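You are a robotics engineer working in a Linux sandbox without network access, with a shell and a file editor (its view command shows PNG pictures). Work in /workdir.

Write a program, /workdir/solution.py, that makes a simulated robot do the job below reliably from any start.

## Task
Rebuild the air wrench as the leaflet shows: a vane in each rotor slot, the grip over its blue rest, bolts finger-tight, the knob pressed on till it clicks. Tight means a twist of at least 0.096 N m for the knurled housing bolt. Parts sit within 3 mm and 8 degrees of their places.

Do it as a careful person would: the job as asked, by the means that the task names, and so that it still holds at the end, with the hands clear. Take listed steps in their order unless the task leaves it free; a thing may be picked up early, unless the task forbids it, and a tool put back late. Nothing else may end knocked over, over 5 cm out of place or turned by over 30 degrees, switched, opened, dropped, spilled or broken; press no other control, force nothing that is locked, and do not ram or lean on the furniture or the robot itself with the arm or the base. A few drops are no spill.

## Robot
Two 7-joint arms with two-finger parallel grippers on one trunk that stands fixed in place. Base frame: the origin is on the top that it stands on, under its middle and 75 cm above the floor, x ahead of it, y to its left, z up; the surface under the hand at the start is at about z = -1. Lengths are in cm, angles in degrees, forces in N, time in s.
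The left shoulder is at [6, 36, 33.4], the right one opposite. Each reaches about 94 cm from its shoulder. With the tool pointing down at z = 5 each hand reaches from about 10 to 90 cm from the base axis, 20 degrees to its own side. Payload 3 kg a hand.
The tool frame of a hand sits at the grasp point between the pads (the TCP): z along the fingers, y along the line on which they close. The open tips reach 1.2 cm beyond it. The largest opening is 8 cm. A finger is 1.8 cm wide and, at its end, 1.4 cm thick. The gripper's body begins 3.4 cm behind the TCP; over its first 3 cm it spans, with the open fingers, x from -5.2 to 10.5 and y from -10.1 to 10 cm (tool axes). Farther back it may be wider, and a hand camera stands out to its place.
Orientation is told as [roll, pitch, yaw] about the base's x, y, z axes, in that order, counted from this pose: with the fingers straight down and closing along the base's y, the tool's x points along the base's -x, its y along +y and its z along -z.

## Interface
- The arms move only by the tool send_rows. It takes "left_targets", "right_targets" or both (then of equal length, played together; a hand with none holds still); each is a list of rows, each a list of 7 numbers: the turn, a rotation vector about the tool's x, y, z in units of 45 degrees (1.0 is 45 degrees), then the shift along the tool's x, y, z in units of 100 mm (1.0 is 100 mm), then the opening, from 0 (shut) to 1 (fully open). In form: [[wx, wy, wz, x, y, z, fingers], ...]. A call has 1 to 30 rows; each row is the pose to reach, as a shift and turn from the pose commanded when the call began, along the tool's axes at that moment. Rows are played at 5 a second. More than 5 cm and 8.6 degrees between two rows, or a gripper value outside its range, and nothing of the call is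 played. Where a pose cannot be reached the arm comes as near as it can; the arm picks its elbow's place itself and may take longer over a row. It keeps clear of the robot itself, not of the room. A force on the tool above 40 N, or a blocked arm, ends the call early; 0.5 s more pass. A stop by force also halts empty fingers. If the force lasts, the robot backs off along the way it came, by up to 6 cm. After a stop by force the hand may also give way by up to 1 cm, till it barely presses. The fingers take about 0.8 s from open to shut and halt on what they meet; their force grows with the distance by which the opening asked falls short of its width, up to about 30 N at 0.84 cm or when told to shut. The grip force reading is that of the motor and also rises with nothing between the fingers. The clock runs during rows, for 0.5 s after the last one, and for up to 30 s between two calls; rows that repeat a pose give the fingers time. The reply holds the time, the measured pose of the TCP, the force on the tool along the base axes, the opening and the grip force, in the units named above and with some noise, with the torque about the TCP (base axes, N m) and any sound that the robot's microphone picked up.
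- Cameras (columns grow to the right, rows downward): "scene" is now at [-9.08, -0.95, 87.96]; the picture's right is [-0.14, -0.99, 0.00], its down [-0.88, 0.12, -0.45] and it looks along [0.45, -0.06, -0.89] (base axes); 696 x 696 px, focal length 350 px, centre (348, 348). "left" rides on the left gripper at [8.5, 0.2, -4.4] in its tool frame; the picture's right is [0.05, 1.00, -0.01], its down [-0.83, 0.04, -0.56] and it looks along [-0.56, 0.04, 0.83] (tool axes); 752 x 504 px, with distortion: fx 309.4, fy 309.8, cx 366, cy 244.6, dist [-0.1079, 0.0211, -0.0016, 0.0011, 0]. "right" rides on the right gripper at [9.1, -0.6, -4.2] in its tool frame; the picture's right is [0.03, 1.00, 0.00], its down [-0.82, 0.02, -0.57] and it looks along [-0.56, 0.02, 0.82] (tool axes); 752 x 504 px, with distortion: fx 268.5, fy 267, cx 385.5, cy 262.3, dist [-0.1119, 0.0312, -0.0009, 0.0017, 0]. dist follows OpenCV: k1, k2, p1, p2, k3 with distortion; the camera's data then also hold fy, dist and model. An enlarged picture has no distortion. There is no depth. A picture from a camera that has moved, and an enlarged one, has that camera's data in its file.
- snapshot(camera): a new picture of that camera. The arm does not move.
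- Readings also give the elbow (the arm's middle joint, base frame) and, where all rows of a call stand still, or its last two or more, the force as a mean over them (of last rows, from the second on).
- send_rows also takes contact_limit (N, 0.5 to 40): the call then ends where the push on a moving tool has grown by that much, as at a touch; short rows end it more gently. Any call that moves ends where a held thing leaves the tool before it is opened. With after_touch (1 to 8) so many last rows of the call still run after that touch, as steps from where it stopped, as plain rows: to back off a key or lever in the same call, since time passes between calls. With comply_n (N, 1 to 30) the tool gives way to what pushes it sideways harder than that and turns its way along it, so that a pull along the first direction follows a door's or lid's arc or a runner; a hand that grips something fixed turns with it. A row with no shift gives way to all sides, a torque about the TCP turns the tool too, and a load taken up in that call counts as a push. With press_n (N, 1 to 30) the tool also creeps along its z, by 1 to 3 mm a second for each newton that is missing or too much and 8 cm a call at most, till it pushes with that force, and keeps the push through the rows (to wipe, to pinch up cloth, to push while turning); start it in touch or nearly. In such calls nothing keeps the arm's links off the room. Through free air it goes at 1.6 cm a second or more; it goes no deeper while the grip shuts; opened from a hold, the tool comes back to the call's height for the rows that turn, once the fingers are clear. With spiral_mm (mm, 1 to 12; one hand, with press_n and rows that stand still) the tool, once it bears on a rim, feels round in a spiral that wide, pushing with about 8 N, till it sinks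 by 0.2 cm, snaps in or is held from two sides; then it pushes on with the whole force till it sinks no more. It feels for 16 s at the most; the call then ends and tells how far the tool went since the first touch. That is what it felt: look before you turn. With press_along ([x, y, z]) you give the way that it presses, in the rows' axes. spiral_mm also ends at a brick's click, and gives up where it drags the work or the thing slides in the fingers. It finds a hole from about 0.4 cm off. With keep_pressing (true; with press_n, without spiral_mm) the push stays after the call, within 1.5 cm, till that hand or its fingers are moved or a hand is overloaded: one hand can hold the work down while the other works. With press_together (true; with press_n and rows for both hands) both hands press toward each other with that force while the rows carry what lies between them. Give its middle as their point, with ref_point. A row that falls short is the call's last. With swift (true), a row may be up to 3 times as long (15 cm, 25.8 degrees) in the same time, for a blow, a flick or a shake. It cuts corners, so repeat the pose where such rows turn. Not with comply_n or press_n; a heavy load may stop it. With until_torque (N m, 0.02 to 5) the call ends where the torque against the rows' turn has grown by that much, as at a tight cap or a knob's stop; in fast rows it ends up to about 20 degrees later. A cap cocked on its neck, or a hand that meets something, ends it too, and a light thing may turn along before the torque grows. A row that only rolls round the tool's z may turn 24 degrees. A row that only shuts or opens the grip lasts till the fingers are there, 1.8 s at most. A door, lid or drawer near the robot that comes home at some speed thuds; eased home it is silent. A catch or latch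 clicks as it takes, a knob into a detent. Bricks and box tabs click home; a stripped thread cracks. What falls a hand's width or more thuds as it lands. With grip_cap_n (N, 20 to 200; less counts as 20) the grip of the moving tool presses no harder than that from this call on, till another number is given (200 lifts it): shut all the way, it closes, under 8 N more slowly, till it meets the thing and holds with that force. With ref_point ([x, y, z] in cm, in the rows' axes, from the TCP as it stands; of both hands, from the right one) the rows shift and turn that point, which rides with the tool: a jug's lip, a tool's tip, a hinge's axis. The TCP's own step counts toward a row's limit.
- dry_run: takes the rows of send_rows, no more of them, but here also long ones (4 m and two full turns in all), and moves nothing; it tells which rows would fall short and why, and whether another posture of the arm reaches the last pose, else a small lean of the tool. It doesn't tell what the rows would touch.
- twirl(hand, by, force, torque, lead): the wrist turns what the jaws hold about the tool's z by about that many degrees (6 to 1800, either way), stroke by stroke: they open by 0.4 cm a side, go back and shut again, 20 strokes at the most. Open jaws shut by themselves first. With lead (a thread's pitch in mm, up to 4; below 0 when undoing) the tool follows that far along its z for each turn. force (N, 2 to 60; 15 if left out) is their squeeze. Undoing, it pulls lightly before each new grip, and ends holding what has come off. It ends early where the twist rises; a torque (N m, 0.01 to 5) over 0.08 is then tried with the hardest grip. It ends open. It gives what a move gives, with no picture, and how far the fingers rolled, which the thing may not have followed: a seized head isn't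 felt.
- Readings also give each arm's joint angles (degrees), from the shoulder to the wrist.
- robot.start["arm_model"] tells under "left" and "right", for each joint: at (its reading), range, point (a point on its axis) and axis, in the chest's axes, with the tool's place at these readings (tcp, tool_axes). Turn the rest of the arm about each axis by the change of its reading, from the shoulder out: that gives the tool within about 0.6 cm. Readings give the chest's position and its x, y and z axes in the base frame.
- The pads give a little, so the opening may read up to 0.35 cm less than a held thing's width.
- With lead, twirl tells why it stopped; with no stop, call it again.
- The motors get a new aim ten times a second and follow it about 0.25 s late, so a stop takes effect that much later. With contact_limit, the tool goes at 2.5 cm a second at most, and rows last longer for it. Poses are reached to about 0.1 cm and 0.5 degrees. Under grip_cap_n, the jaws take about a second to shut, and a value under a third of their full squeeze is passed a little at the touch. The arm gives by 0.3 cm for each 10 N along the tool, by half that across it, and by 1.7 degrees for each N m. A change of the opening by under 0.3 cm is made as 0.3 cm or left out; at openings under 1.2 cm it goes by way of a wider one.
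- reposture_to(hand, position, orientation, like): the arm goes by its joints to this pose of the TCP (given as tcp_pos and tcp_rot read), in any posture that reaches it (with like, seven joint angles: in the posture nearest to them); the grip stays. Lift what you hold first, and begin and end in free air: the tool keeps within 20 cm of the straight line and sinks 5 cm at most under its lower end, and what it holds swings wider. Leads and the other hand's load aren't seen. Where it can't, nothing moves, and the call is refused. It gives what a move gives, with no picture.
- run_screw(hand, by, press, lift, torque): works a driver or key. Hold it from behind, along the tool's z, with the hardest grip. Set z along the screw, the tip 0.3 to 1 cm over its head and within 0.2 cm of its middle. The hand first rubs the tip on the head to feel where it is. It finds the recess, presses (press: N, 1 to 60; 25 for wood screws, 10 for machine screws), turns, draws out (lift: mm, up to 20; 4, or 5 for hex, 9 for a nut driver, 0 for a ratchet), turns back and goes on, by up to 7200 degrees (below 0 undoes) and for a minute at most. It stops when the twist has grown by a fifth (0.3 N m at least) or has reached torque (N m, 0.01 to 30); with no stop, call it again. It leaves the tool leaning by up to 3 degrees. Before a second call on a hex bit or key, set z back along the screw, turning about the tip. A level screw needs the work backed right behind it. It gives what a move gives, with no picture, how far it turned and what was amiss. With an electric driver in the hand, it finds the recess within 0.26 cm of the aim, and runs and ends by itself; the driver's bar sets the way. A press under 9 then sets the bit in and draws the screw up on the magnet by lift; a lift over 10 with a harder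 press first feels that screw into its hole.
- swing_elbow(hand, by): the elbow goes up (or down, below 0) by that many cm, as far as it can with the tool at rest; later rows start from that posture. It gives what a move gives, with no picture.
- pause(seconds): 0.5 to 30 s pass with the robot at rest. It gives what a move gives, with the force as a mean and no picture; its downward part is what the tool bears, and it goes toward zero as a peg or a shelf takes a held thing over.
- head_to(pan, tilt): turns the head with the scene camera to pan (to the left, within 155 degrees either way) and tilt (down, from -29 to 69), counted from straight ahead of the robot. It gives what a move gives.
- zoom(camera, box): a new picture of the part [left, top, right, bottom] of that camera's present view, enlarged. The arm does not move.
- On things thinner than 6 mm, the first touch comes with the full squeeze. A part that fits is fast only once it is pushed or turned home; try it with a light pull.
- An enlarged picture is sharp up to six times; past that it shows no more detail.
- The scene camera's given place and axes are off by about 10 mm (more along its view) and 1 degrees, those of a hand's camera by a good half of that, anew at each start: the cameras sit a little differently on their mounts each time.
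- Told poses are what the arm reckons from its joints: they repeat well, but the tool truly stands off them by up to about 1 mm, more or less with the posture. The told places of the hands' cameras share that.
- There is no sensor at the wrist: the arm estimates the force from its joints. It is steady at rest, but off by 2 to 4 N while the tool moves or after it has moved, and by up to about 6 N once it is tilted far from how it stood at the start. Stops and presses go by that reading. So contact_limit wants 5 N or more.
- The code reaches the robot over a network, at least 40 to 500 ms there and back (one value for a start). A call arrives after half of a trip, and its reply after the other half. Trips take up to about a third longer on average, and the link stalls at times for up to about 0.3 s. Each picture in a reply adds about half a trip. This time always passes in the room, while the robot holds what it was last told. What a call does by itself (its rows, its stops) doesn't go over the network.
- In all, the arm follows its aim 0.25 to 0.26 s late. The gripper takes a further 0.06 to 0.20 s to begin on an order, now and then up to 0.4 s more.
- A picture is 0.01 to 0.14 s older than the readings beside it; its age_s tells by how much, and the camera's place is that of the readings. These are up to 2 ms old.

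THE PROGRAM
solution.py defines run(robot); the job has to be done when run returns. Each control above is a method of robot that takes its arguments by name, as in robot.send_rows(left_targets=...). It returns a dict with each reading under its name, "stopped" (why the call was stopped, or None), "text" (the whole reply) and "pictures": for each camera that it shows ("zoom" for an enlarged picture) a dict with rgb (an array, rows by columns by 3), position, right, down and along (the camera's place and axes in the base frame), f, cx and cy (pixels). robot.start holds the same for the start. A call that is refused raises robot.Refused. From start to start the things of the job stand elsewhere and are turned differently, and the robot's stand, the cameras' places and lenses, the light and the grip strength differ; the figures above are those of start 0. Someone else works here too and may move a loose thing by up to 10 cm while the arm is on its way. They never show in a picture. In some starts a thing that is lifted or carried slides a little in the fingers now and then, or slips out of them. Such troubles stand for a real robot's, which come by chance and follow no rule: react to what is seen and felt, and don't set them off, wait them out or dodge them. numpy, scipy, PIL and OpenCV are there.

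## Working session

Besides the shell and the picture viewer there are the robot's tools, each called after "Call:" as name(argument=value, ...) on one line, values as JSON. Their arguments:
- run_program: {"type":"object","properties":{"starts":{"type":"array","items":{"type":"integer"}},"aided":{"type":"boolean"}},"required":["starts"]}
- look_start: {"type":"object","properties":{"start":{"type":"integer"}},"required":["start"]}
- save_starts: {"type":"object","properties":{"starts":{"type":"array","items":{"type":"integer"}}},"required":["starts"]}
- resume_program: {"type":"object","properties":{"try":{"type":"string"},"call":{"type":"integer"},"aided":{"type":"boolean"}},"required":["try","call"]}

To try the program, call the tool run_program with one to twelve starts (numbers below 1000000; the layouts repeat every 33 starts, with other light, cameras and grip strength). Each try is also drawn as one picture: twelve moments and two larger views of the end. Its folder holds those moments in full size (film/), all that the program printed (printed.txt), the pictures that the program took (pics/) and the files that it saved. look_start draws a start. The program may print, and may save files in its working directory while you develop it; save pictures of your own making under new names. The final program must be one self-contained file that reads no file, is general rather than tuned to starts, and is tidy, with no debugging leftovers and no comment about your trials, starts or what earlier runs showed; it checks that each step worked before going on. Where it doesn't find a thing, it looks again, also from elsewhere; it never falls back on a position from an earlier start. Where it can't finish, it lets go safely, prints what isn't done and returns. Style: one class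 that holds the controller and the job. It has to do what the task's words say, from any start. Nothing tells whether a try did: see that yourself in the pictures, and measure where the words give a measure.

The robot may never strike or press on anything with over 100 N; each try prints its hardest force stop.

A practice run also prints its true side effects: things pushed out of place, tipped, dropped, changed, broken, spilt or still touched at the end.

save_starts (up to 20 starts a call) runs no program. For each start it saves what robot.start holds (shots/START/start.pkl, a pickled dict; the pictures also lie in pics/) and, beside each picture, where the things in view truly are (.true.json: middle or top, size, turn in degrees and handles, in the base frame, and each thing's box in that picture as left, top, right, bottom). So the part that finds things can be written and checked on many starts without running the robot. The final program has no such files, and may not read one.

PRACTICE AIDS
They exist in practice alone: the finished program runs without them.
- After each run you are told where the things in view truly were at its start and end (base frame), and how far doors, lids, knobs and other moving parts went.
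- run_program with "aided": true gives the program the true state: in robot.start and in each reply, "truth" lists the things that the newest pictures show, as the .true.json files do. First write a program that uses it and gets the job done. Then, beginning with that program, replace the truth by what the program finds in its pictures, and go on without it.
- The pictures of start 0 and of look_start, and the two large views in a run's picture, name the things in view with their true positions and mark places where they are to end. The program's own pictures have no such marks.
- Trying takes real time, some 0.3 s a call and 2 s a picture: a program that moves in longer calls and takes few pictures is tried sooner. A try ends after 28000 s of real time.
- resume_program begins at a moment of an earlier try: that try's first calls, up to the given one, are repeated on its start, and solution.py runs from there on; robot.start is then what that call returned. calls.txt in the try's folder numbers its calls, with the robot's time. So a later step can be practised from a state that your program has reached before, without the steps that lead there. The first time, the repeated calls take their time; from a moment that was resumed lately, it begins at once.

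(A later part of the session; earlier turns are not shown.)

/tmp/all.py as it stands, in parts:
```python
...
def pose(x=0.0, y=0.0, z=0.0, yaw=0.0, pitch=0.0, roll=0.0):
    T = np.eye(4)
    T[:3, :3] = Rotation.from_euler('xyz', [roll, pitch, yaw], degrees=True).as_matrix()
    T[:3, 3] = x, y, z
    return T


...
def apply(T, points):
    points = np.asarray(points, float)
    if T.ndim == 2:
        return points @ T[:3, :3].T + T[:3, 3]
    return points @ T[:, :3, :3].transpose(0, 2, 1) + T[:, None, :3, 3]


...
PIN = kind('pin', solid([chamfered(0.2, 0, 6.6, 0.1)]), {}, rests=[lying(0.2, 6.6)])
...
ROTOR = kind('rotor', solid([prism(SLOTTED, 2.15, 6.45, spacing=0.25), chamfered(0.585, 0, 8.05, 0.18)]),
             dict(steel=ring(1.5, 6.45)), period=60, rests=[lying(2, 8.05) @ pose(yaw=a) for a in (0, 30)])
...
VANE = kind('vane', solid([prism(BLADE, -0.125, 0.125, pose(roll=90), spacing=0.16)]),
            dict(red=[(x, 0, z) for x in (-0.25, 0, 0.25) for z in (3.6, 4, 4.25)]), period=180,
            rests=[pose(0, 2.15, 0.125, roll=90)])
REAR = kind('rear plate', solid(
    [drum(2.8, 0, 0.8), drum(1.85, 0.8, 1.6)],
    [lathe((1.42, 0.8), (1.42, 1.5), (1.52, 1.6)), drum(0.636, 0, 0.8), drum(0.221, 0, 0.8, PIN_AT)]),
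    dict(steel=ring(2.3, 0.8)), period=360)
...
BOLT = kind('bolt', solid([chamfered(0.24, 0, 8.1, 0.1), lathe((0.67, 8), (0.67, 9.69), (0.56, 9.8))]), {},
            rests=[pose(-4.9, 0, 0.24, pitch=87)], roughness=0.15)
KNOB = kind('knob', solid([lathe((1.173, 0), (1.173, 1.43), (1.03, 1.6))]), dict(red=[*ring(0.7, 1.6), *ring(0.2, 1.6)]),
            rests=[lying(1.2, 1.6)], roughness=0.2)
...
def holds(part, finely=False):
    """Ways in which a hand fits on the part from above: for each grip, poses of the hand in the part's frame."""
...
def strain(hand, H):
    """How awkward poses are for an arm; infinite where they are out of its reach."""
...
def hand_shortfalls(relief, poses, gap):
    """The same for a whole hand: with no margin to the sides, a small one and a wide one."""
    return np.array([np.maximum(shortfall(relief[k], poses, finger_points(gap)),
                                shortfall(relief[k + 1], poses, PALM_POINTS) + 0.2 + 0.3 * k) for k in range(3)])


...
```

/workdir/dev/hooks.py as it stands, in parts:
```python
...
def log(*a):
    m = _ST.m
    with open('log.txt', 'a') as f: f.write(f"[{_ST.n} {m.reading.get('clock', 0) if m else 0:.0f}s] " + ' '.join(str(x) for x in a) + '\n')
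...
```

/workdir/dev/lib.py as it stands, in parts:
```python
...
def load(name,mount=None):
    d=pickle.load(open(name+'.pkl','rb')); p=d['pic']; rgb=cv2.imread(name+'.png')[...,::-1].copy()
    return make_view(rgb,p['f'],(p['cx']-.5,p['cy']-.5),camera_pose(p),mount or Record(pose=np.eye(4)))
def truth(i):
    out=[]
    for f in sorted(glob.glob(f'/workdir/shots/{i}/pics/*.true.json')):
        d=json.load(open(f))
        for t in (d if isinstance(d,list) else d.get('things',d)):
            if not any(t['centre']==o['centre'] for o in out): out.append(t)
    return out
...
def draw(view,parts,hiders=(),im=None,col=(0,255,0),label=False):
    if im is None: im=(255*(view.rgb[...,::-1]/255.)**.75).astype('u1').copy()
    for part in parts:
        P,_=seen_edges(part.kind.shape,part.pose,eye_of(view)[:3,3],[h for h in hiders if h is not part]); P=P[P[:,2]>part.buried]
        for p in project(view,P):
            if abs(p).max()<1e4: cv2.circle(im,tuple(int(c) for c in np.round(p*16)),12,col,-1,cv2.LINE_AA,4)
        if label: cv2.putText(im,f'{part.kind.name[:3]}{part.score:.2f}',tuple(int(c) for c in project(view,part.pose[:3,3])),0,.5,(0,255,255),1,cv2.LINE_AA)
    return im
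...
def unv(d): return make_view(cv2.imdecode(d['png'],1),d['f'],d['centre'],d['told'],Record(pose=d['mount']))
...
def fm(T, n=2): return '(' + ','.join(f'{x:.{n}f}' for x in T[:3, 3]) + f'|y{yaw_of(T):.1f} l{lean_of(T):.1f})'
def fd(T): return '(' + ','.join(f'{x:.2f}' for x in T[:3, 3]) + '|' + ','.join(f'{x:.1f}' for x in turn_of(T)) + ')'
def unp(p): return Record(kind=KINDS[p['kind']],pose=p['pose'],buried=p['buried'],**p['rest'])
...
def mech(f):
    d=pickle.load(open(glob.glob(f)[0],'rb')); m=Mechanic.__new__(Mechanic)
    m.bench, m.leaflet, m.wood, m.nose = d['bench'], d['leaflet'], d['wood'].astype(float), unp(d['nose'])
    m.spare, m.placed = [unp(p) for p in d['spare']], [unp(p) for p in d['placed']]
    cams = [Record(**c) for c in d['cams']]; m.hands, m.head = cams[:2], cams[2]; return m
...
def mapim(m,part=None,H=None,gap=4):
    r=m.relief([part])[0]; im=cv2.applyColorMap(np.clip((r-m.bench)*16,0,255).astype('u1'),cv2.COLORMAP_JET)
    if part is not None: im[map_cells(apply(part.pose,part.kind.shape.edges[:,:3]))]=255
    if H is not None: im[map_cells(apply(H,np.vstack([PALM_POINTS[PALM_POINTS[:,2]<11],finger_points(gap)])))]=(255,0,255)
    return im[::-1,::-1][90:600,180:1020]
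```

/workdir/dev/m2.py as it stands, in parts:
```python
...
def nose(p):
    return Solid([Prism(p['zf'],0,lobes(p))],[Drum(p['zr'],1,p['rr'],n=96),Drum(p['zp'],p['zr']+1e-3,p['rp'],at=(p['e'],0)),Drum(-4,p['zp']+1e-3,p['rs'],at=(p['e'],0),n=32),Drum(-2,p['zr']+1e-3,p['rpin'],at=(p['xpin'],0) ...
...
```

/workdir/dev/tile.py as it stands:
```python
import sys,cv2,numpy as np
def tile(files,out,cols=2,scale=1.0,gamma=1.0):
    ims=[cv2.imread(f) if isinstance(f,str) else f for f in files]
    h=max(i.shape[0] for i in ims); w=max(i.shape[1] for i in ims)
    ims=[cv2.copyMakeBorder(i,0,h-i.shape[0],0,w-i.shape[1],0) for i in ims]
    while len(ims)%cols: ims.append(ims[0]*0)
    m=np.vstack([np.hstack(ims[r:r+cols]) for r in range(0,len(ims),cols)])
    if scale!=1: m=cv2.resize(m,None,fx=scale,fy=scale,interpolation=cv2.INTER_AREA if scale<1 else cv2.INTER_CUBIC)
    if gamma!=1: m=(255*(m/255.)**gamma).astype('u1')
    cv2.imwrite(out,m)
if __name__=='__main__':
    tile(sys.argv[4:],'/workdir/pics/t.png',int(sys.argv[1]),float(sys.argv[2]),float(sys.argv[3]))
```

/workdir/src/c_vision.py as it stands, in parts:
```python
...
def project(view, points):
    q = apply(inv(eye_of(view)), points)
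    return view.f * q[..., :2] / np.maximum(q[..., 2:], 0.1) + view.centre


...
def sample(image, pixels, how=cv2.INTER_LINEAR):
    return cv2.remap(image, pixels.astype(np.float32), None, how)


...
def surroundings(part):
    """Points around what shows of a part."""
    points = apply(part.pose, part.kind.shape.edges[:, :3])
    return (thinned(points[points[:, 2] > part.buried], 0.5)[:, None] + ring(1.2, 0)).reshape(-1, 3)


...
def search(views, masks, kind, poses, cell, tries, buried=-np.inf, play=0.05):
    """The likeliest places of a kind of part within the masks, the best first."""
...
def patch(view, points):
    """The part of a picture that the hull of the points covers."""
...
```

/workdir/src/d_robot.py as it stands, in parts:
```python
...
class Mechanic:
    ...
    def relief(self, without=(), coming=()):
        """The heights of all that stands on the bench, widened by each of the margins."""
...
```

View /workdir/pics/t.png

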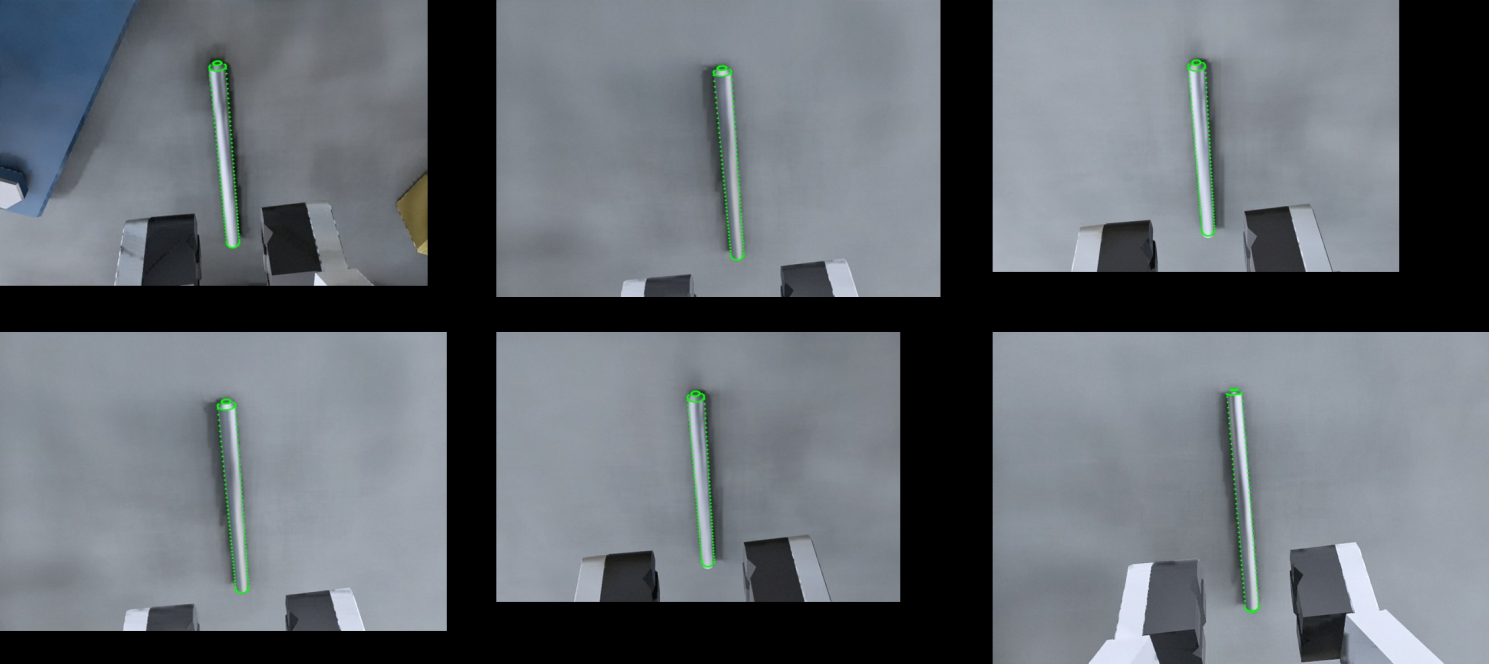

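```bash
cd /workdir/dev
cat > t12.py <<'E'
from lib import *
ims=[]
for f,k in (('032_start13/s18_266*',KNOB),('032_start14/s11_89*',REAR),('032_start15/s01_30*',ROTOR)):
    m=mech('../runs/'+f); p=[p for p in m.spare if p.kind is k][0]; rel=m.relief([p]); best=None
    for g,G in holds(p,True):
        H=p.pose@G
        if not len(H): continue
        sf=np.concatenate([hand_shortfalls(rel,h,g.opening)[0] for h in np.array_split(H,20)]); st=np.min([strain(h,H) for h in m.hands],0)
        print(k.name,g.width,len(G),'free',(sf<=0).sum(),'reach',np.isfinite(st).sum(),'both',((sf<=0)&np.isfinite(st)).sum(),'min sf',sf[np.isfinite(st)].min())
        j=np.where(np.isfinite(st),sf,99).argmin()
        if best is None or sf[j]<best[0]: best=sf[j],H[j],g.opening
    print(fm(best[1]),m.leaflet[:2].round(1).tolist(), m.bench)
    im=mapim(m,p,best[1],best[2]); ov=cv2.imread(sorted(glob.glob('../runs/'+f.split('/')[0]+'/o*_find.jpg'))[0])
    ims.append(np.hstack([cv2.resize(im,(700,425)),cv2.resize(ov,(885,425),interpolation=cv2.INTER_AREA)]))
cv2.imwrite('../pics/t.png',np.vstack(ims))
E
python3 t12.py
```

```text
knob 2.35 4968 free 0 reach 4929 both 0 min sf 2.2397206719110168
(56.74,10.55,0.58|y-60.0 l35.0) [[58.2, -35.8, -0.9], [53.9, 7.8, -0.9]] -0.9143593991873109
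rear plate 3.7 2520 free 0 reach 2166 both 0 min sf 2.309163998936556
rear plate 5.6 4968 free 0 reach 4228 both 0 min sf 2.4245873566459832
(64.06,-26.67,1.84|y62.7 l40.1) [[45.6, -20.3, -0.5], [51.5, 21.8, -0.5]] -0.5489335615376785
rotor 4 714 free 0 reach 714 both 0 min sf 1.1842845236868758
rotor 1.17 266 free 0 reach 266 both 0 min sf 1.9370478560154332
rotor 4 714 free 0 reach 714 both 0 min sf 1.0508078937821648
rotor 1.17 226 free 0 reach 226 both 0 min sf 4.738012455872412
(34.10,-22.48,1.53|y159.7 l11.3) [[55.0, -15.2, -0.9], [50.5, 31.1, -0.9]] -0.9032078245213171
```

View /workdir/pics/t.png

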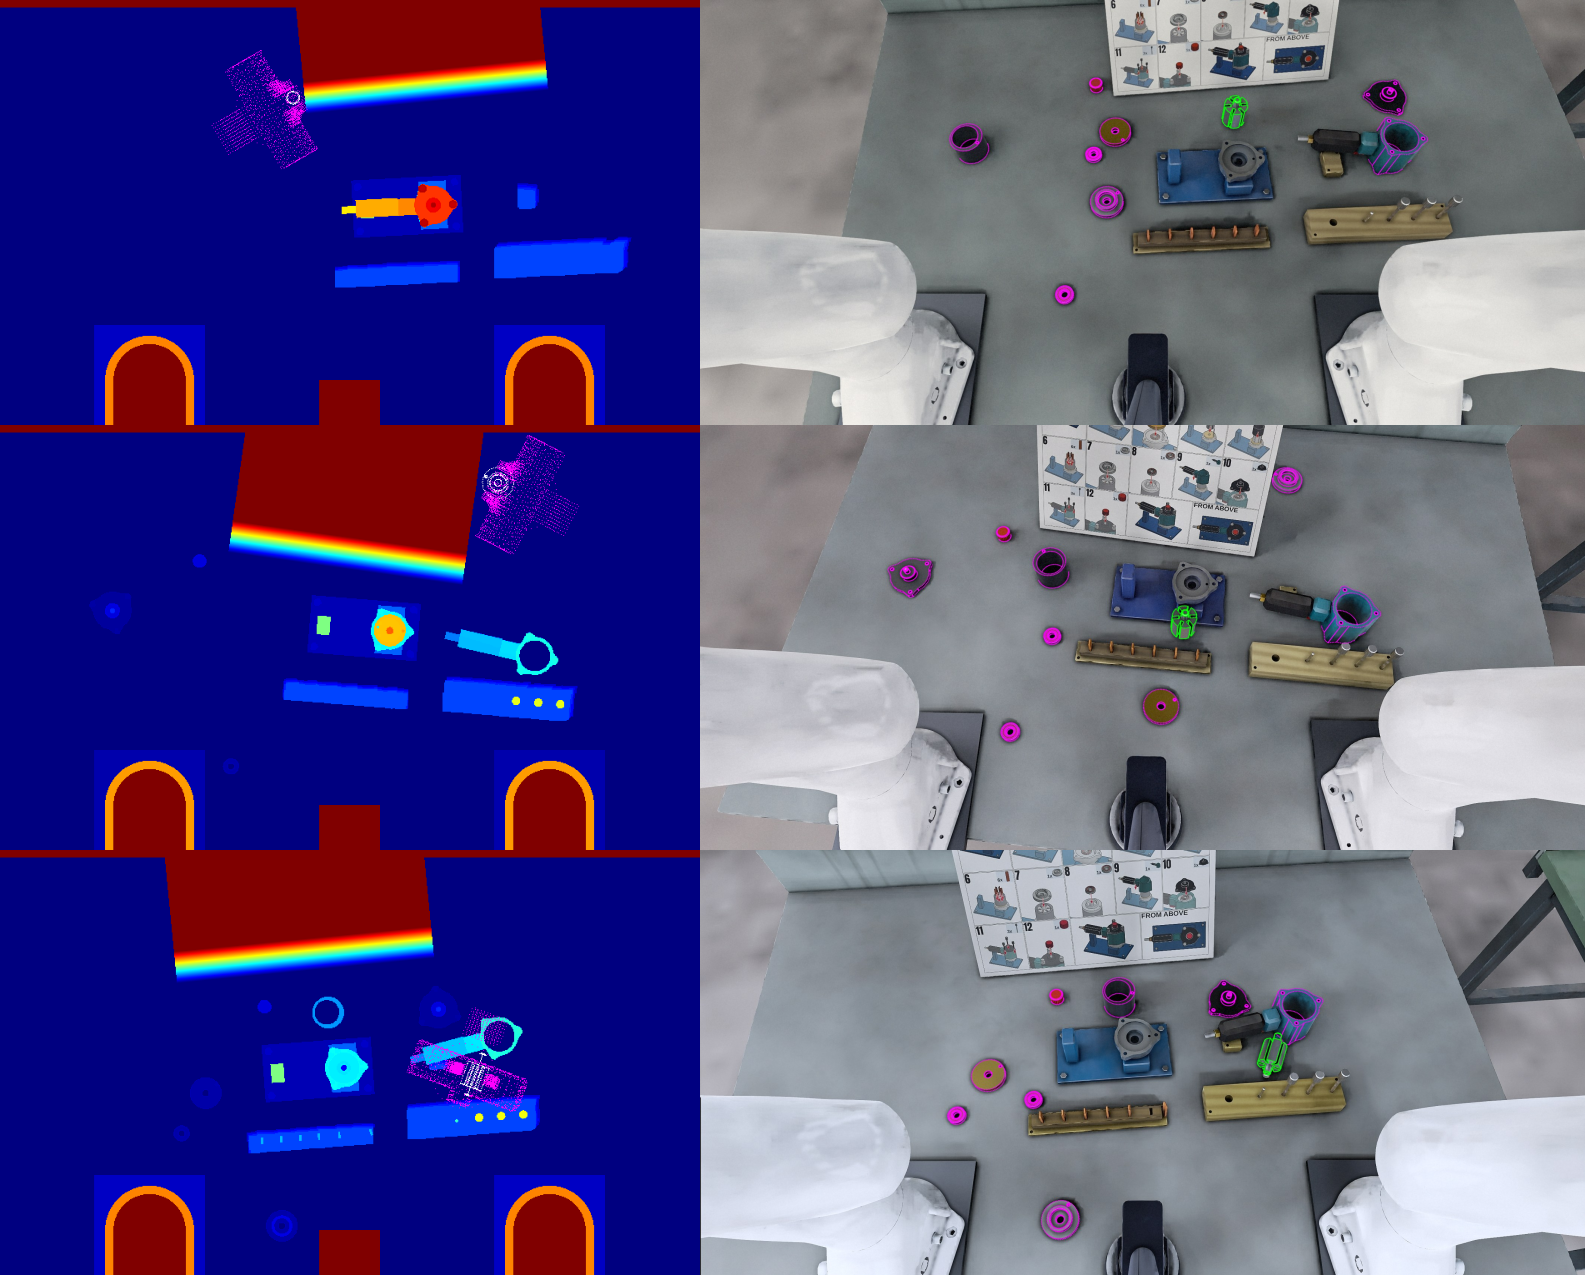

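```bash
cd /workdir/dev; python3 - <<'E'
from lib import *
for i in (0,13,14,15):
    print(i,[(t['name'],t['centre'],t.get('size')) for t in truth(i) if not any(w in t['name'] for w in ('bearing','plate','rotor','cylinder','housing','cover','knob'))])
f=cv2.imread('../runs/032_start14/film.png'); print(f.shape)
a=[cv2.imread(sorted(glob.glob(f'../runs/032_start{s}/o*_find.jpg'))[1]) for s in (15,11)]
f=f[int(f.shape[0]*.55):]
cv2.imwrite('../pics/t.png',np.vstack([cv2.resize(i,None,fx=1500/i.shape[1],fy=1500/i.shape[1],interpolation=cv2.INTER_AREA) for i in [f]+a]))
E
grep "find_parts 6" ../runs/032_start{15,11,12,9}/log.txt | grep van | cut -c1-330
```

```text
0 [('leaflet', [64.3, -6.3, 11.9], [40.6, 18.6, 25.7])]
13 [('leaflet', [65.7, -12.8, 12.0], [41.0, 18.8, 25.9])]
14 [('leaflet', [58.0, -0.5, 12.0], [40.1, 18.4, 25.3])]
15 [('leaflet', [63.1, 9.1, 13.0], [44.0, 20.2, 27.8])]
(1000, 1280, 3)
../runs/032_start15/log.txt:[74 143s] find_parts 6 -85.74476222825683 van(22.2,15.8,-0.3|y4.2 l0.4)0.44 van(22.6,8.9,-0.3|y3.1 l0.4)0.43 van(23.1,1.9,-0.3|y3.6 l1.2)0.42 van(22.4,12.3,-0.3|y4.9 l2.0)0.42 van(23.7,-3.8,-0.3|y18.3 l1.0)0.38 van(22.9,5.7,-0.4|y7.9 l1.5)0.30
../runs/032_start11/log.txt:[71 124s] find_parts 6 -92.59889833562355 van(24.5,18.8,0.1|y178.4 l1.3)0.47 van(24.3,15.4,0.1|y-0.6 l0.6)0.47 van(24.1,11.9,0.1|y-0.5 l0.8)0.43 van(24.0,8.4,0.1|y0.4 l1.0)0.42 van(23.7,1.6,0.1|y-3.3 l2.0)0.40 van(23.8,4.9,0.1|y-0.0 l1.0)0.38
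../runs/032_start12/log.txt:[74 146s] find_parts 6 -95.83602819115075 van(26.0,10.2,-0.0|y-6.4 l0.4)0.48 van(25.6,6.8,-0.0|y-6.6 l0.5)0.46 van(26.3,13.6,0.0|y-4.8 l2.0)0.45 van(26.7,17.0,0.0|y-5.0 l2.7)0.43 van(24.7,-2.5,-0.0|y-14.4 l1.9)0.41 van(25.3,3.2,-0.0|y-6.8 l0.4)0.36
../runs/032_start9/log.txt:[69 119s] find_parts 6 -83.260230267462 van(25.0,-15.9,0.6|y6.3 l0.8)0.53 van(25.4,-19.4,0.6|y6.5 l0.1)0.47 van(24.6,-12.5,0.6|y5.4 l1.7)0.43 van(24.2,-9.0,0.5|y6.8 l1.0)0.41 van(23.7,-5.5,0.5|y7.1 l0.6)0.39 van(25.7,-23.1,0.5|y-13.3 l1.9)0.27
```

View /workdir/pics/t.png

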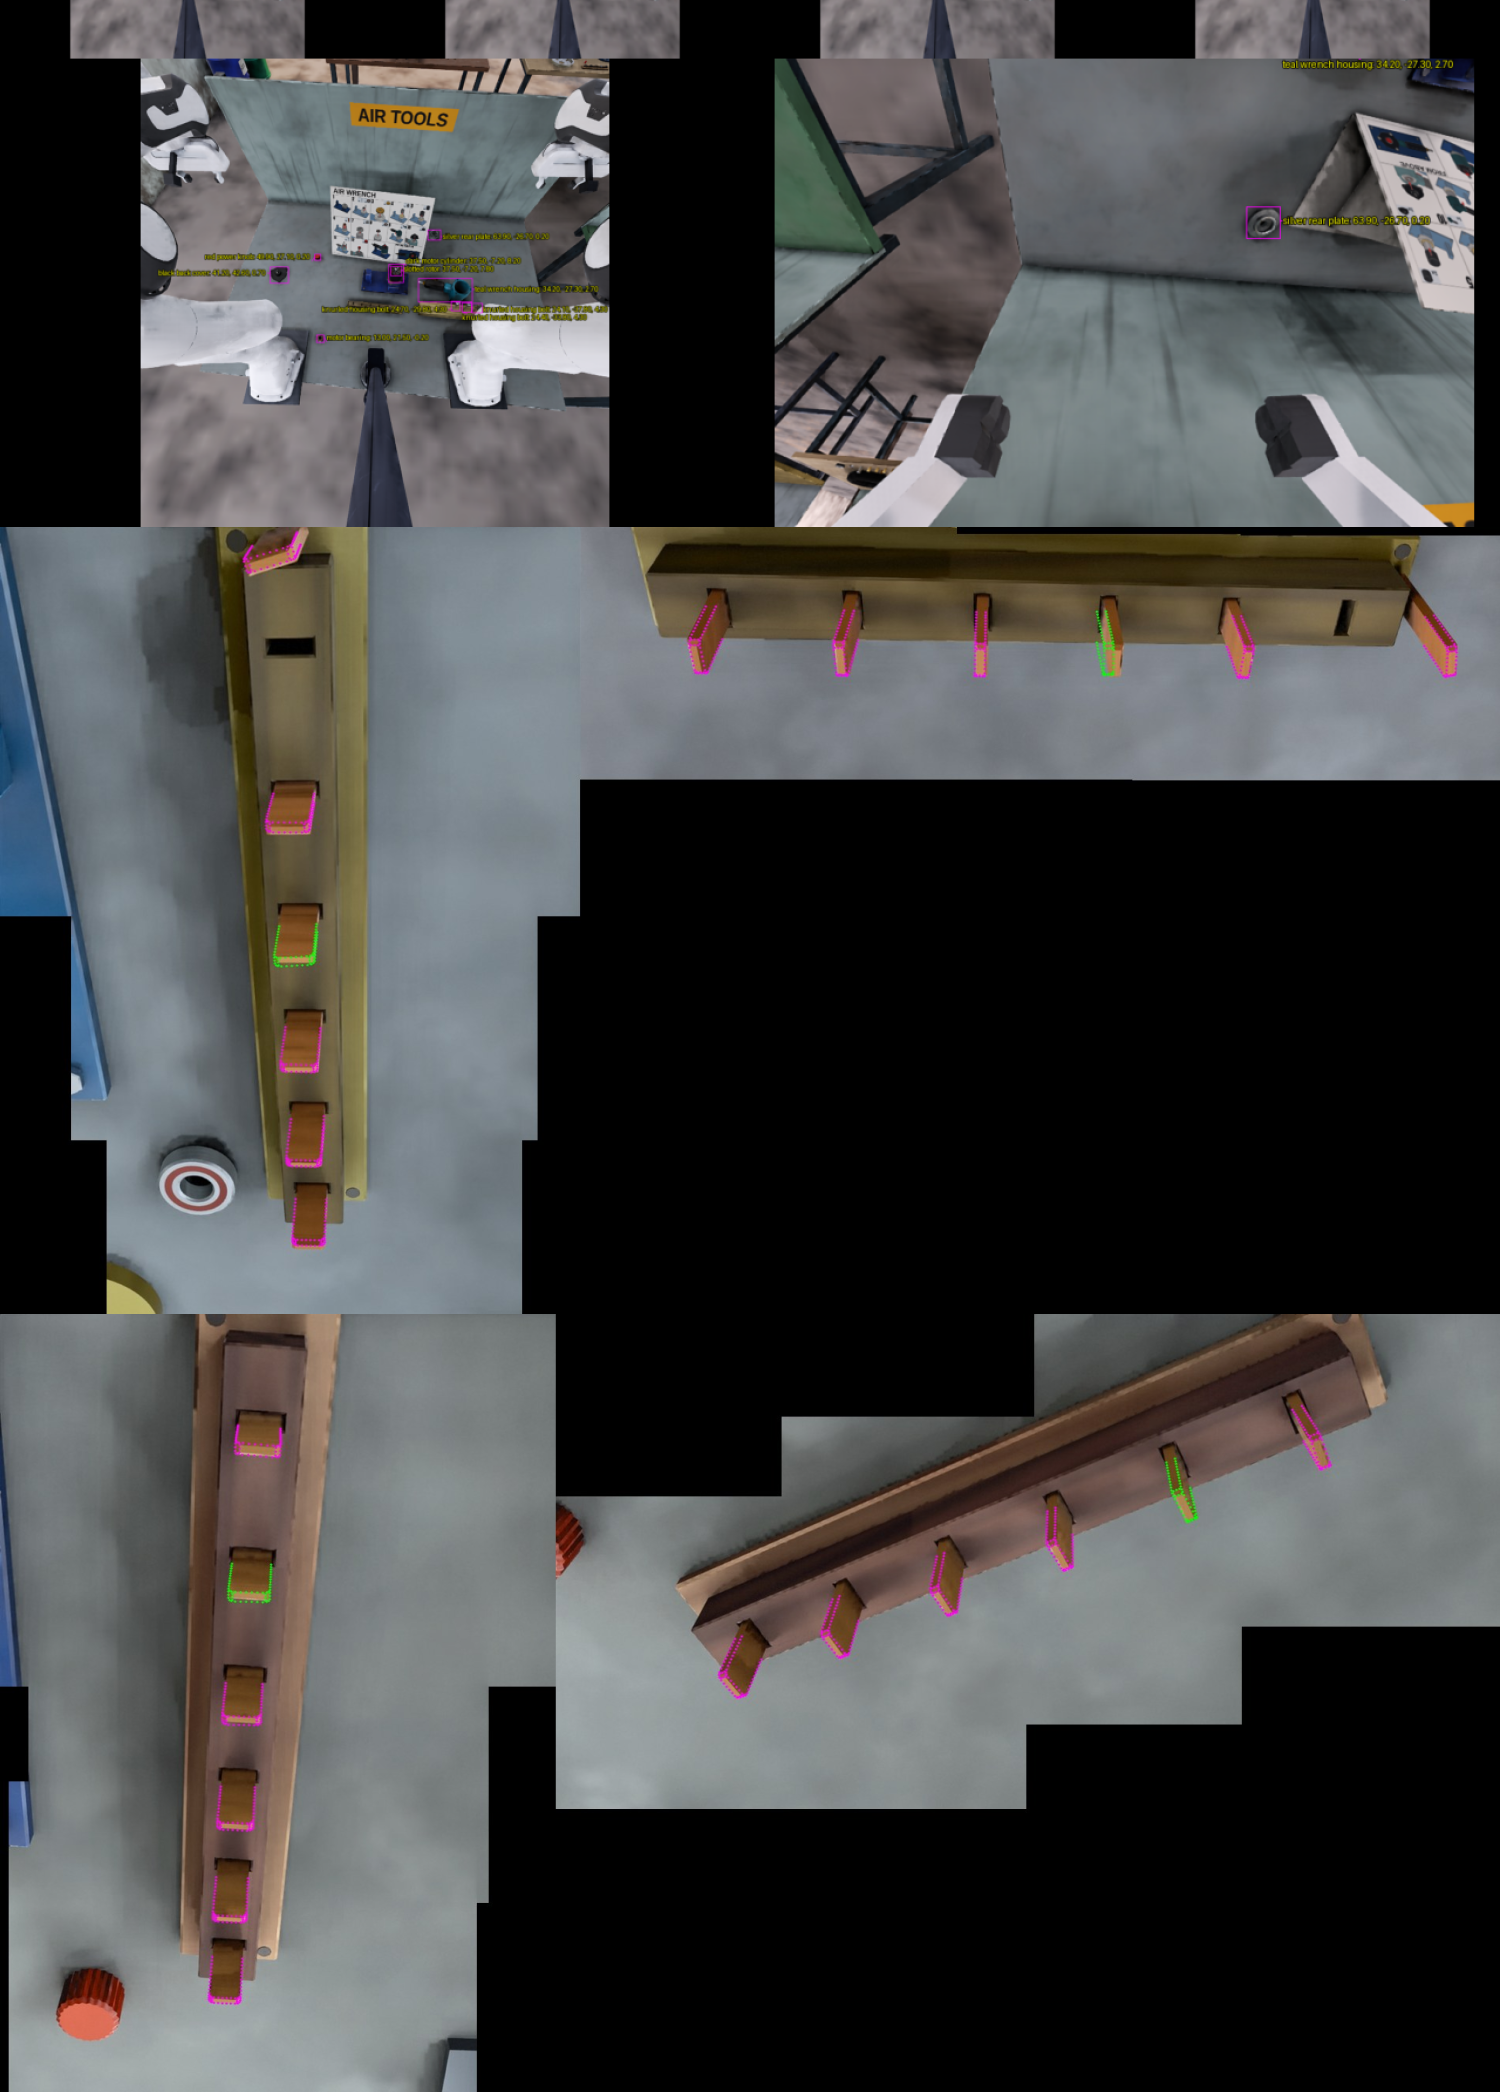

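```bash
cd /workdir/dev
cat > t13.py <<'E'
from lib import *
import re
ims=[]
for s in (11,12,2,9):
    L=open(f'../runs/032_start{s}/log.txt').read()
    ns=re.findall(r'\[(\d+) \d+s\] close False',L)+(['398'] if s==9 else [])
    for n in ns:
        vs,p,b=pickle.load(open(f'../runs/032_start{s}/c{int(n):04d}.pkl','rb')); vs=[unv(v) for v in vs]; part=unp(p); part.pose=b
        around=surroundings(part); poses=[b@pose(yaw=a) for a in (-8,0,8)]
        f=search(vs,[patch(v,around) for v in vs],VANE,poses,.08,4,part.buried,.3)
        hs=[]
        for v in vs:
            rgb=sample(v.rgb,project(v,apply(b,VANE.colours['red']))[None]); h=cv2.cvtColor(((rgb+6.)/v.grey).astype('f4'),cv2.COLOR_RGB2HSV)[0]; hs.append((np.median(h,0).round(2).tolist(),v.grey.tolist()))
        print(s,n,[(q.supports.round(2).tolist(),round(q.score,2),fd(inv(b)@q.pose)) for q in f[:1]],[(round(h[0]),round(h[1],2),g) for h,g in hs])
        ims.append(np.hstack([cv2.resize(draw(v,f[:1]),(376,252)) for v in vs]))
tile(ims,'../pics/t.png',2)
E
python3 t13.py
```

```text
11 475 [([0.18, 0.09], np.float64(0.06), '(-1.07,0.99,-0.31|-0.5,0.5,-1.6)')] [(36, 0.6, [102.0, 87.0, 80.0]), (32, 0.63, [95.0, 85.5, 81.0])]
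11 521 [([0.11, 0.14], np.float64(0.07), '(-2.96,0.24,-0.20|-0.0,1.4,-4.3)')] [(32, 0.69, [90.0, 83.0, 79.0]), (32, 0.59, [94.0, 87.0, 83.0])]
11 582 [([0.14, 0.14], np.float64(0.05), '(-2.21,1.83,0.05|-0.0,0.9,3.8)')] [(10, 0.23, [104.0, 92.0, 84.0]), (195, 0.24, [94.0, 76.0, 67.0])]
11 628 [([0.11, 0.15], np.float64(0.09), '(2.92,-0.15,-0.07|-0.3,-0.4,1.0)')] [(33, 0.68, [94.0, 86.0, 83.0]), (31, 0.61, [96.0, 90.0, 86.0])]
11 729 [([0.08, 0.21], np.float64(0.04), '(-2.50,-0.16,0.42|0.4,-1.7,0.3)')] [(35, 0.6, [96.0, 82.5, 75.0]), (33, 0.59, [92.0, 82.0, 75.0])]
11 781 [([0.17, 0.13], np.float64(0.11), '(-2.59,-0.80,-0.07|0.8,-1.3,1.6)')] [(32, 0.68, [97.0, 89.0, 86.0]), (32, 0.6, [95.0, 90.0, 86.0])]
11 877 [([0.14, 0.33], np.float64(0.12), '(-1.26,0.15,0.01|0.2,0.8,-0.8)')] [(30, 0.7, [100.0, 92.0, 87.0]), (32, 0.61, [87.0, 78.0, 72.0])]
12 567 [([0.21, 0.2], np.float64(0.1), '(-0.42,0.42,-0.25|1.5,0.7,-2.4)')] [(30, 0.74, [89.0, 88.0, 85.0]), (34, 0.67, [85.0, 83.0, 87.0])]
12 661 [] [(18, 0.11, [97.0, 105.0, 109.0]), (211, 0.18, [86.0, 84.0, 84.0])]
2 616 [([0.17, 0.08], np.float64(0.04), '(-1.31,1.07,-0.04|0.5,1.2,0.4)')] [(32, 0.58, [92.0, 82.0, 78.0]), (34, 0.55, [95.0, 84.0, 81.0])]
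9 458 [([0.44, 0.47], np.float64(0.23), '(0.03,-0.02,0.04|0.4,-0.0,3.0)')] [(23, 0.58, [161.0, 156.0, 175.0]), (35, 0.42, [99.0, 89.0, 96.0])]
9 398 [([0.2, 0.43], np.float64(0.29), '(-0.17,0.39,0.29|2.0,-0.7,6.5)')] [(25, 0.61, [148.0, 142.0, 158.0]), (25, 0.55, [126.0, 122.0, 136.0])]
```

View /workdir/pics/t.png

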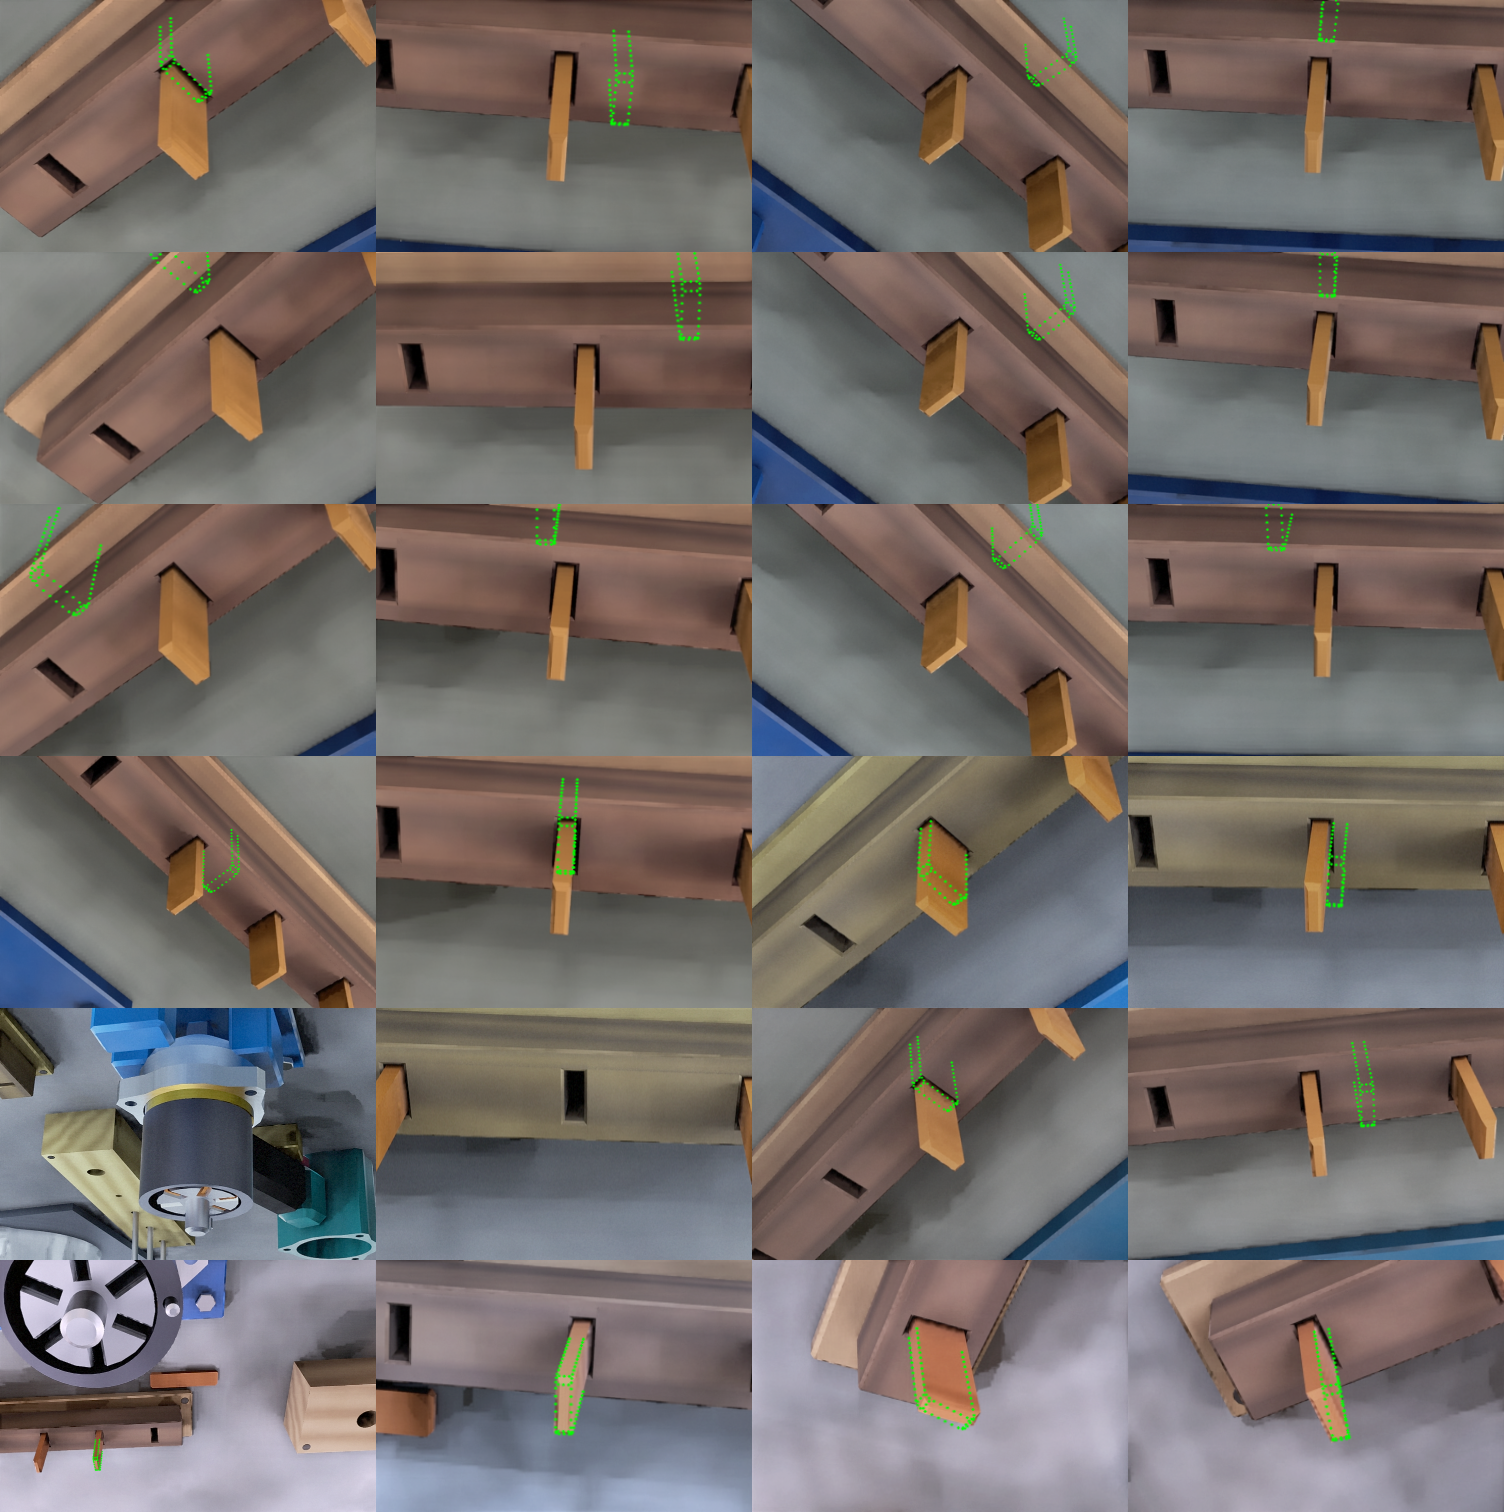

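```bash
cd /workdir/dev; cat > t14.py <<'E'
from lib import *
for d in sorted(glob.glob('../runs/032_start*')+glob.glob('../runs/031_start[0468]')):
    fs=sorted(glob.glob(d+'/s00*'))
    if not fs: continue
    m=mech(fs[0]); N=inv(m.nose.pose)
    v=np.array(sorted([list(apply(N@p.pose,(0,0,4))) for p in m.spare if p.kind is VANE])); b=np.array(sorted([list(apply(N@p.pose,(0,0,3))) for p in m.spare if p.kind in (BOLT,PIN)]))
    w=apply(N,m.wood); w=w[w[:,2]>-4]; r=w[(w[:,0]<6)&(w[:,1]<-6)&(w[:,0]>-20)&(w[:,1]>-16)]; k=w[(w[:,0]>7)&(w[:,1]<-6)&(w[:,1]>-16)]
    pc=lambda a:np.percentile(a,[.3,99.7]).round(1)
    print(d[-7:],'vx',v[[0,1,4,5],0].round(1),'vy %.2f'%np.median(v[:,1]),'vz %.2f'%np.median(v[:,2]),'| bx',b[:,0].round(1),'by %.1f'%np.median(b[:,1]),'| rack',pc(r[:,0]),pc(r[:,1]),'blk',pc(k[:,0]),pc(k[:,1]))
E
python3 t14.py; python3 tile.py 2 0.55 1 $(ls ../runs/032_start11/o*_seatvane.jpg | sed -n '5p;6p;9p;10p')
```

```text
_start0 vx [-15.8 -12.2  -1.7   1.8] vy -12.00 vz -1.55 | bx [18.9 23.5 27.5 31.5] by -10.9 | rack [-18.1   4.1] [-14.1 -10.7] blk [10.7 34.1] [-13.8  -8. ]
_start4 vx [-15.8 -12.3  -1.8   1.8] vy -12.01 vz -1.50 | bx [19.4 23.4 27.4 31.4] by -11.0 | rack [-18.2   4. ] [-14. -10.] blk [10.4 34.1] [-13.8  -8. ]
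_start6 vx [-15.8 -12.3  -1.8   1.7] vy -12.00 vz -1.48 | bx [19.6 23.7 27.6 31.6] by -10.9 | rack [-18.2   3.9] [-14.  -10.2] blk [10.5 34. ] [-13.7  -8. ]
_start8 vx [-15.7 -12.2  -1.7   1.7] vy -11.96 vz -1.47 | bx [19.5 23.5 27.5 31.5] by -11.0 | rack [-17.8   4.2] [-14.  -10.5] blk [10.7 33.8] [-13.7  -7.9]
_start1 vx [-17.9 -12.3  -1.8   1.7] vy -12.02 vz -1.52 | bx [19.5 23.5 27.5 31.5] by -11.0 | rack [-18.3   4.2] [-14.1 -10.7] blk [10.7 33.8] [-13.8  -7.8]
start10 vx [-15.8 -12.3  -1.8   1.7] vy -12.01 vz -1.53 | bx [19.5 23.5 27.5 31.5] by -11.0 | rack [-18.2   3.8] [-14.1 -10.5] blk [10.4 33.8] [-13.8  -8. ]
start11 vx [-15.7 -12.2  -1.7   1.8] vy -12.02 vz -1.47 | bx [19.5 23.6 27.6 31.6] by -10.9 | rack [-17.9   4.3] [-14.1 -10.6] blk [10.7 33.7] [-13.7  -7.8]
start12 vx [-15.8 -12.3  -1.8   3.8] vy -12.00 vz -1.51 | bx [19.5 23.5 27.5 31.5] by -10.9 | rack [-17.9   4.2] [-14.  -10.5] blk [10.6 33.5] [-13.8  -7.9]
start13 vx [-15.8 -12.3  -1.8   1.7] vy -11.98 vz -1.53 | bx [19.5 23.6 27.6 31.6] by -11.0 | rack [-18.2   3.8] [-14.  -10.5] blk [10.4 34.1] [-13.8  -8. ]
start14 vx [-15.8 -12.3  -1.8   1.8] vy -11.97 vz -1.52 | bx [19.5 23.5 27.5 31.6] by -11.0 | rack [-18.    4.1] [-14.  -10.6] blk [10.5 33.6] [-13.8  -7.9]
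start15 vx [-15.7 -12.2  -1.7   4. ] vy -11.97 vz -1.48 | bx [19.5 23.5 27.5 31.5] by -10.9 | rack [-18.    4.4] [-14.1 -10.6] blk [10.6 33.9] [-13.8  -7.9]
_start2 vx [-15.8 -12.3  -1.8   1.8] vy -11.95 vz -1.47 | bx [19.4 23.4 27.4 31.5] by -11.0 | rack [-18.3   3.8] [-14.  -10.3] blk [10.4 34. ] [-13.9  -8. ]
_start3 vx [-15.7 -12.2  -1.7   1.8] vy -12.05 vz -1.52 | bx [19.6 23.6 27.6 31.6] by -10.8 | rack [-17.8   4.4] [-14.1 -10.5] blk [10.7 33.6] [-13.7  -7.6]
_start7 vx [-15.8 -12.3  -1.8   1.7] vy -11.99 vz -1.47 | bx [19.4 23.5 27.5 31.4] by -11.0 | rack [-18.1   3.8] [-14.1 -10.4] blk [10.6 33.9] [-13.8  -7.9]
_start9 vx [-15.7 -12.2  -1.8   1.9] vy -12.02 vz -1.51 | bx [19.5 23.5 27.5 31.5] by -10.9 | rack [-18.3   3.7] [-14.  -10.1] blk [10.3 34.2] [-13.7  -7.9]
```

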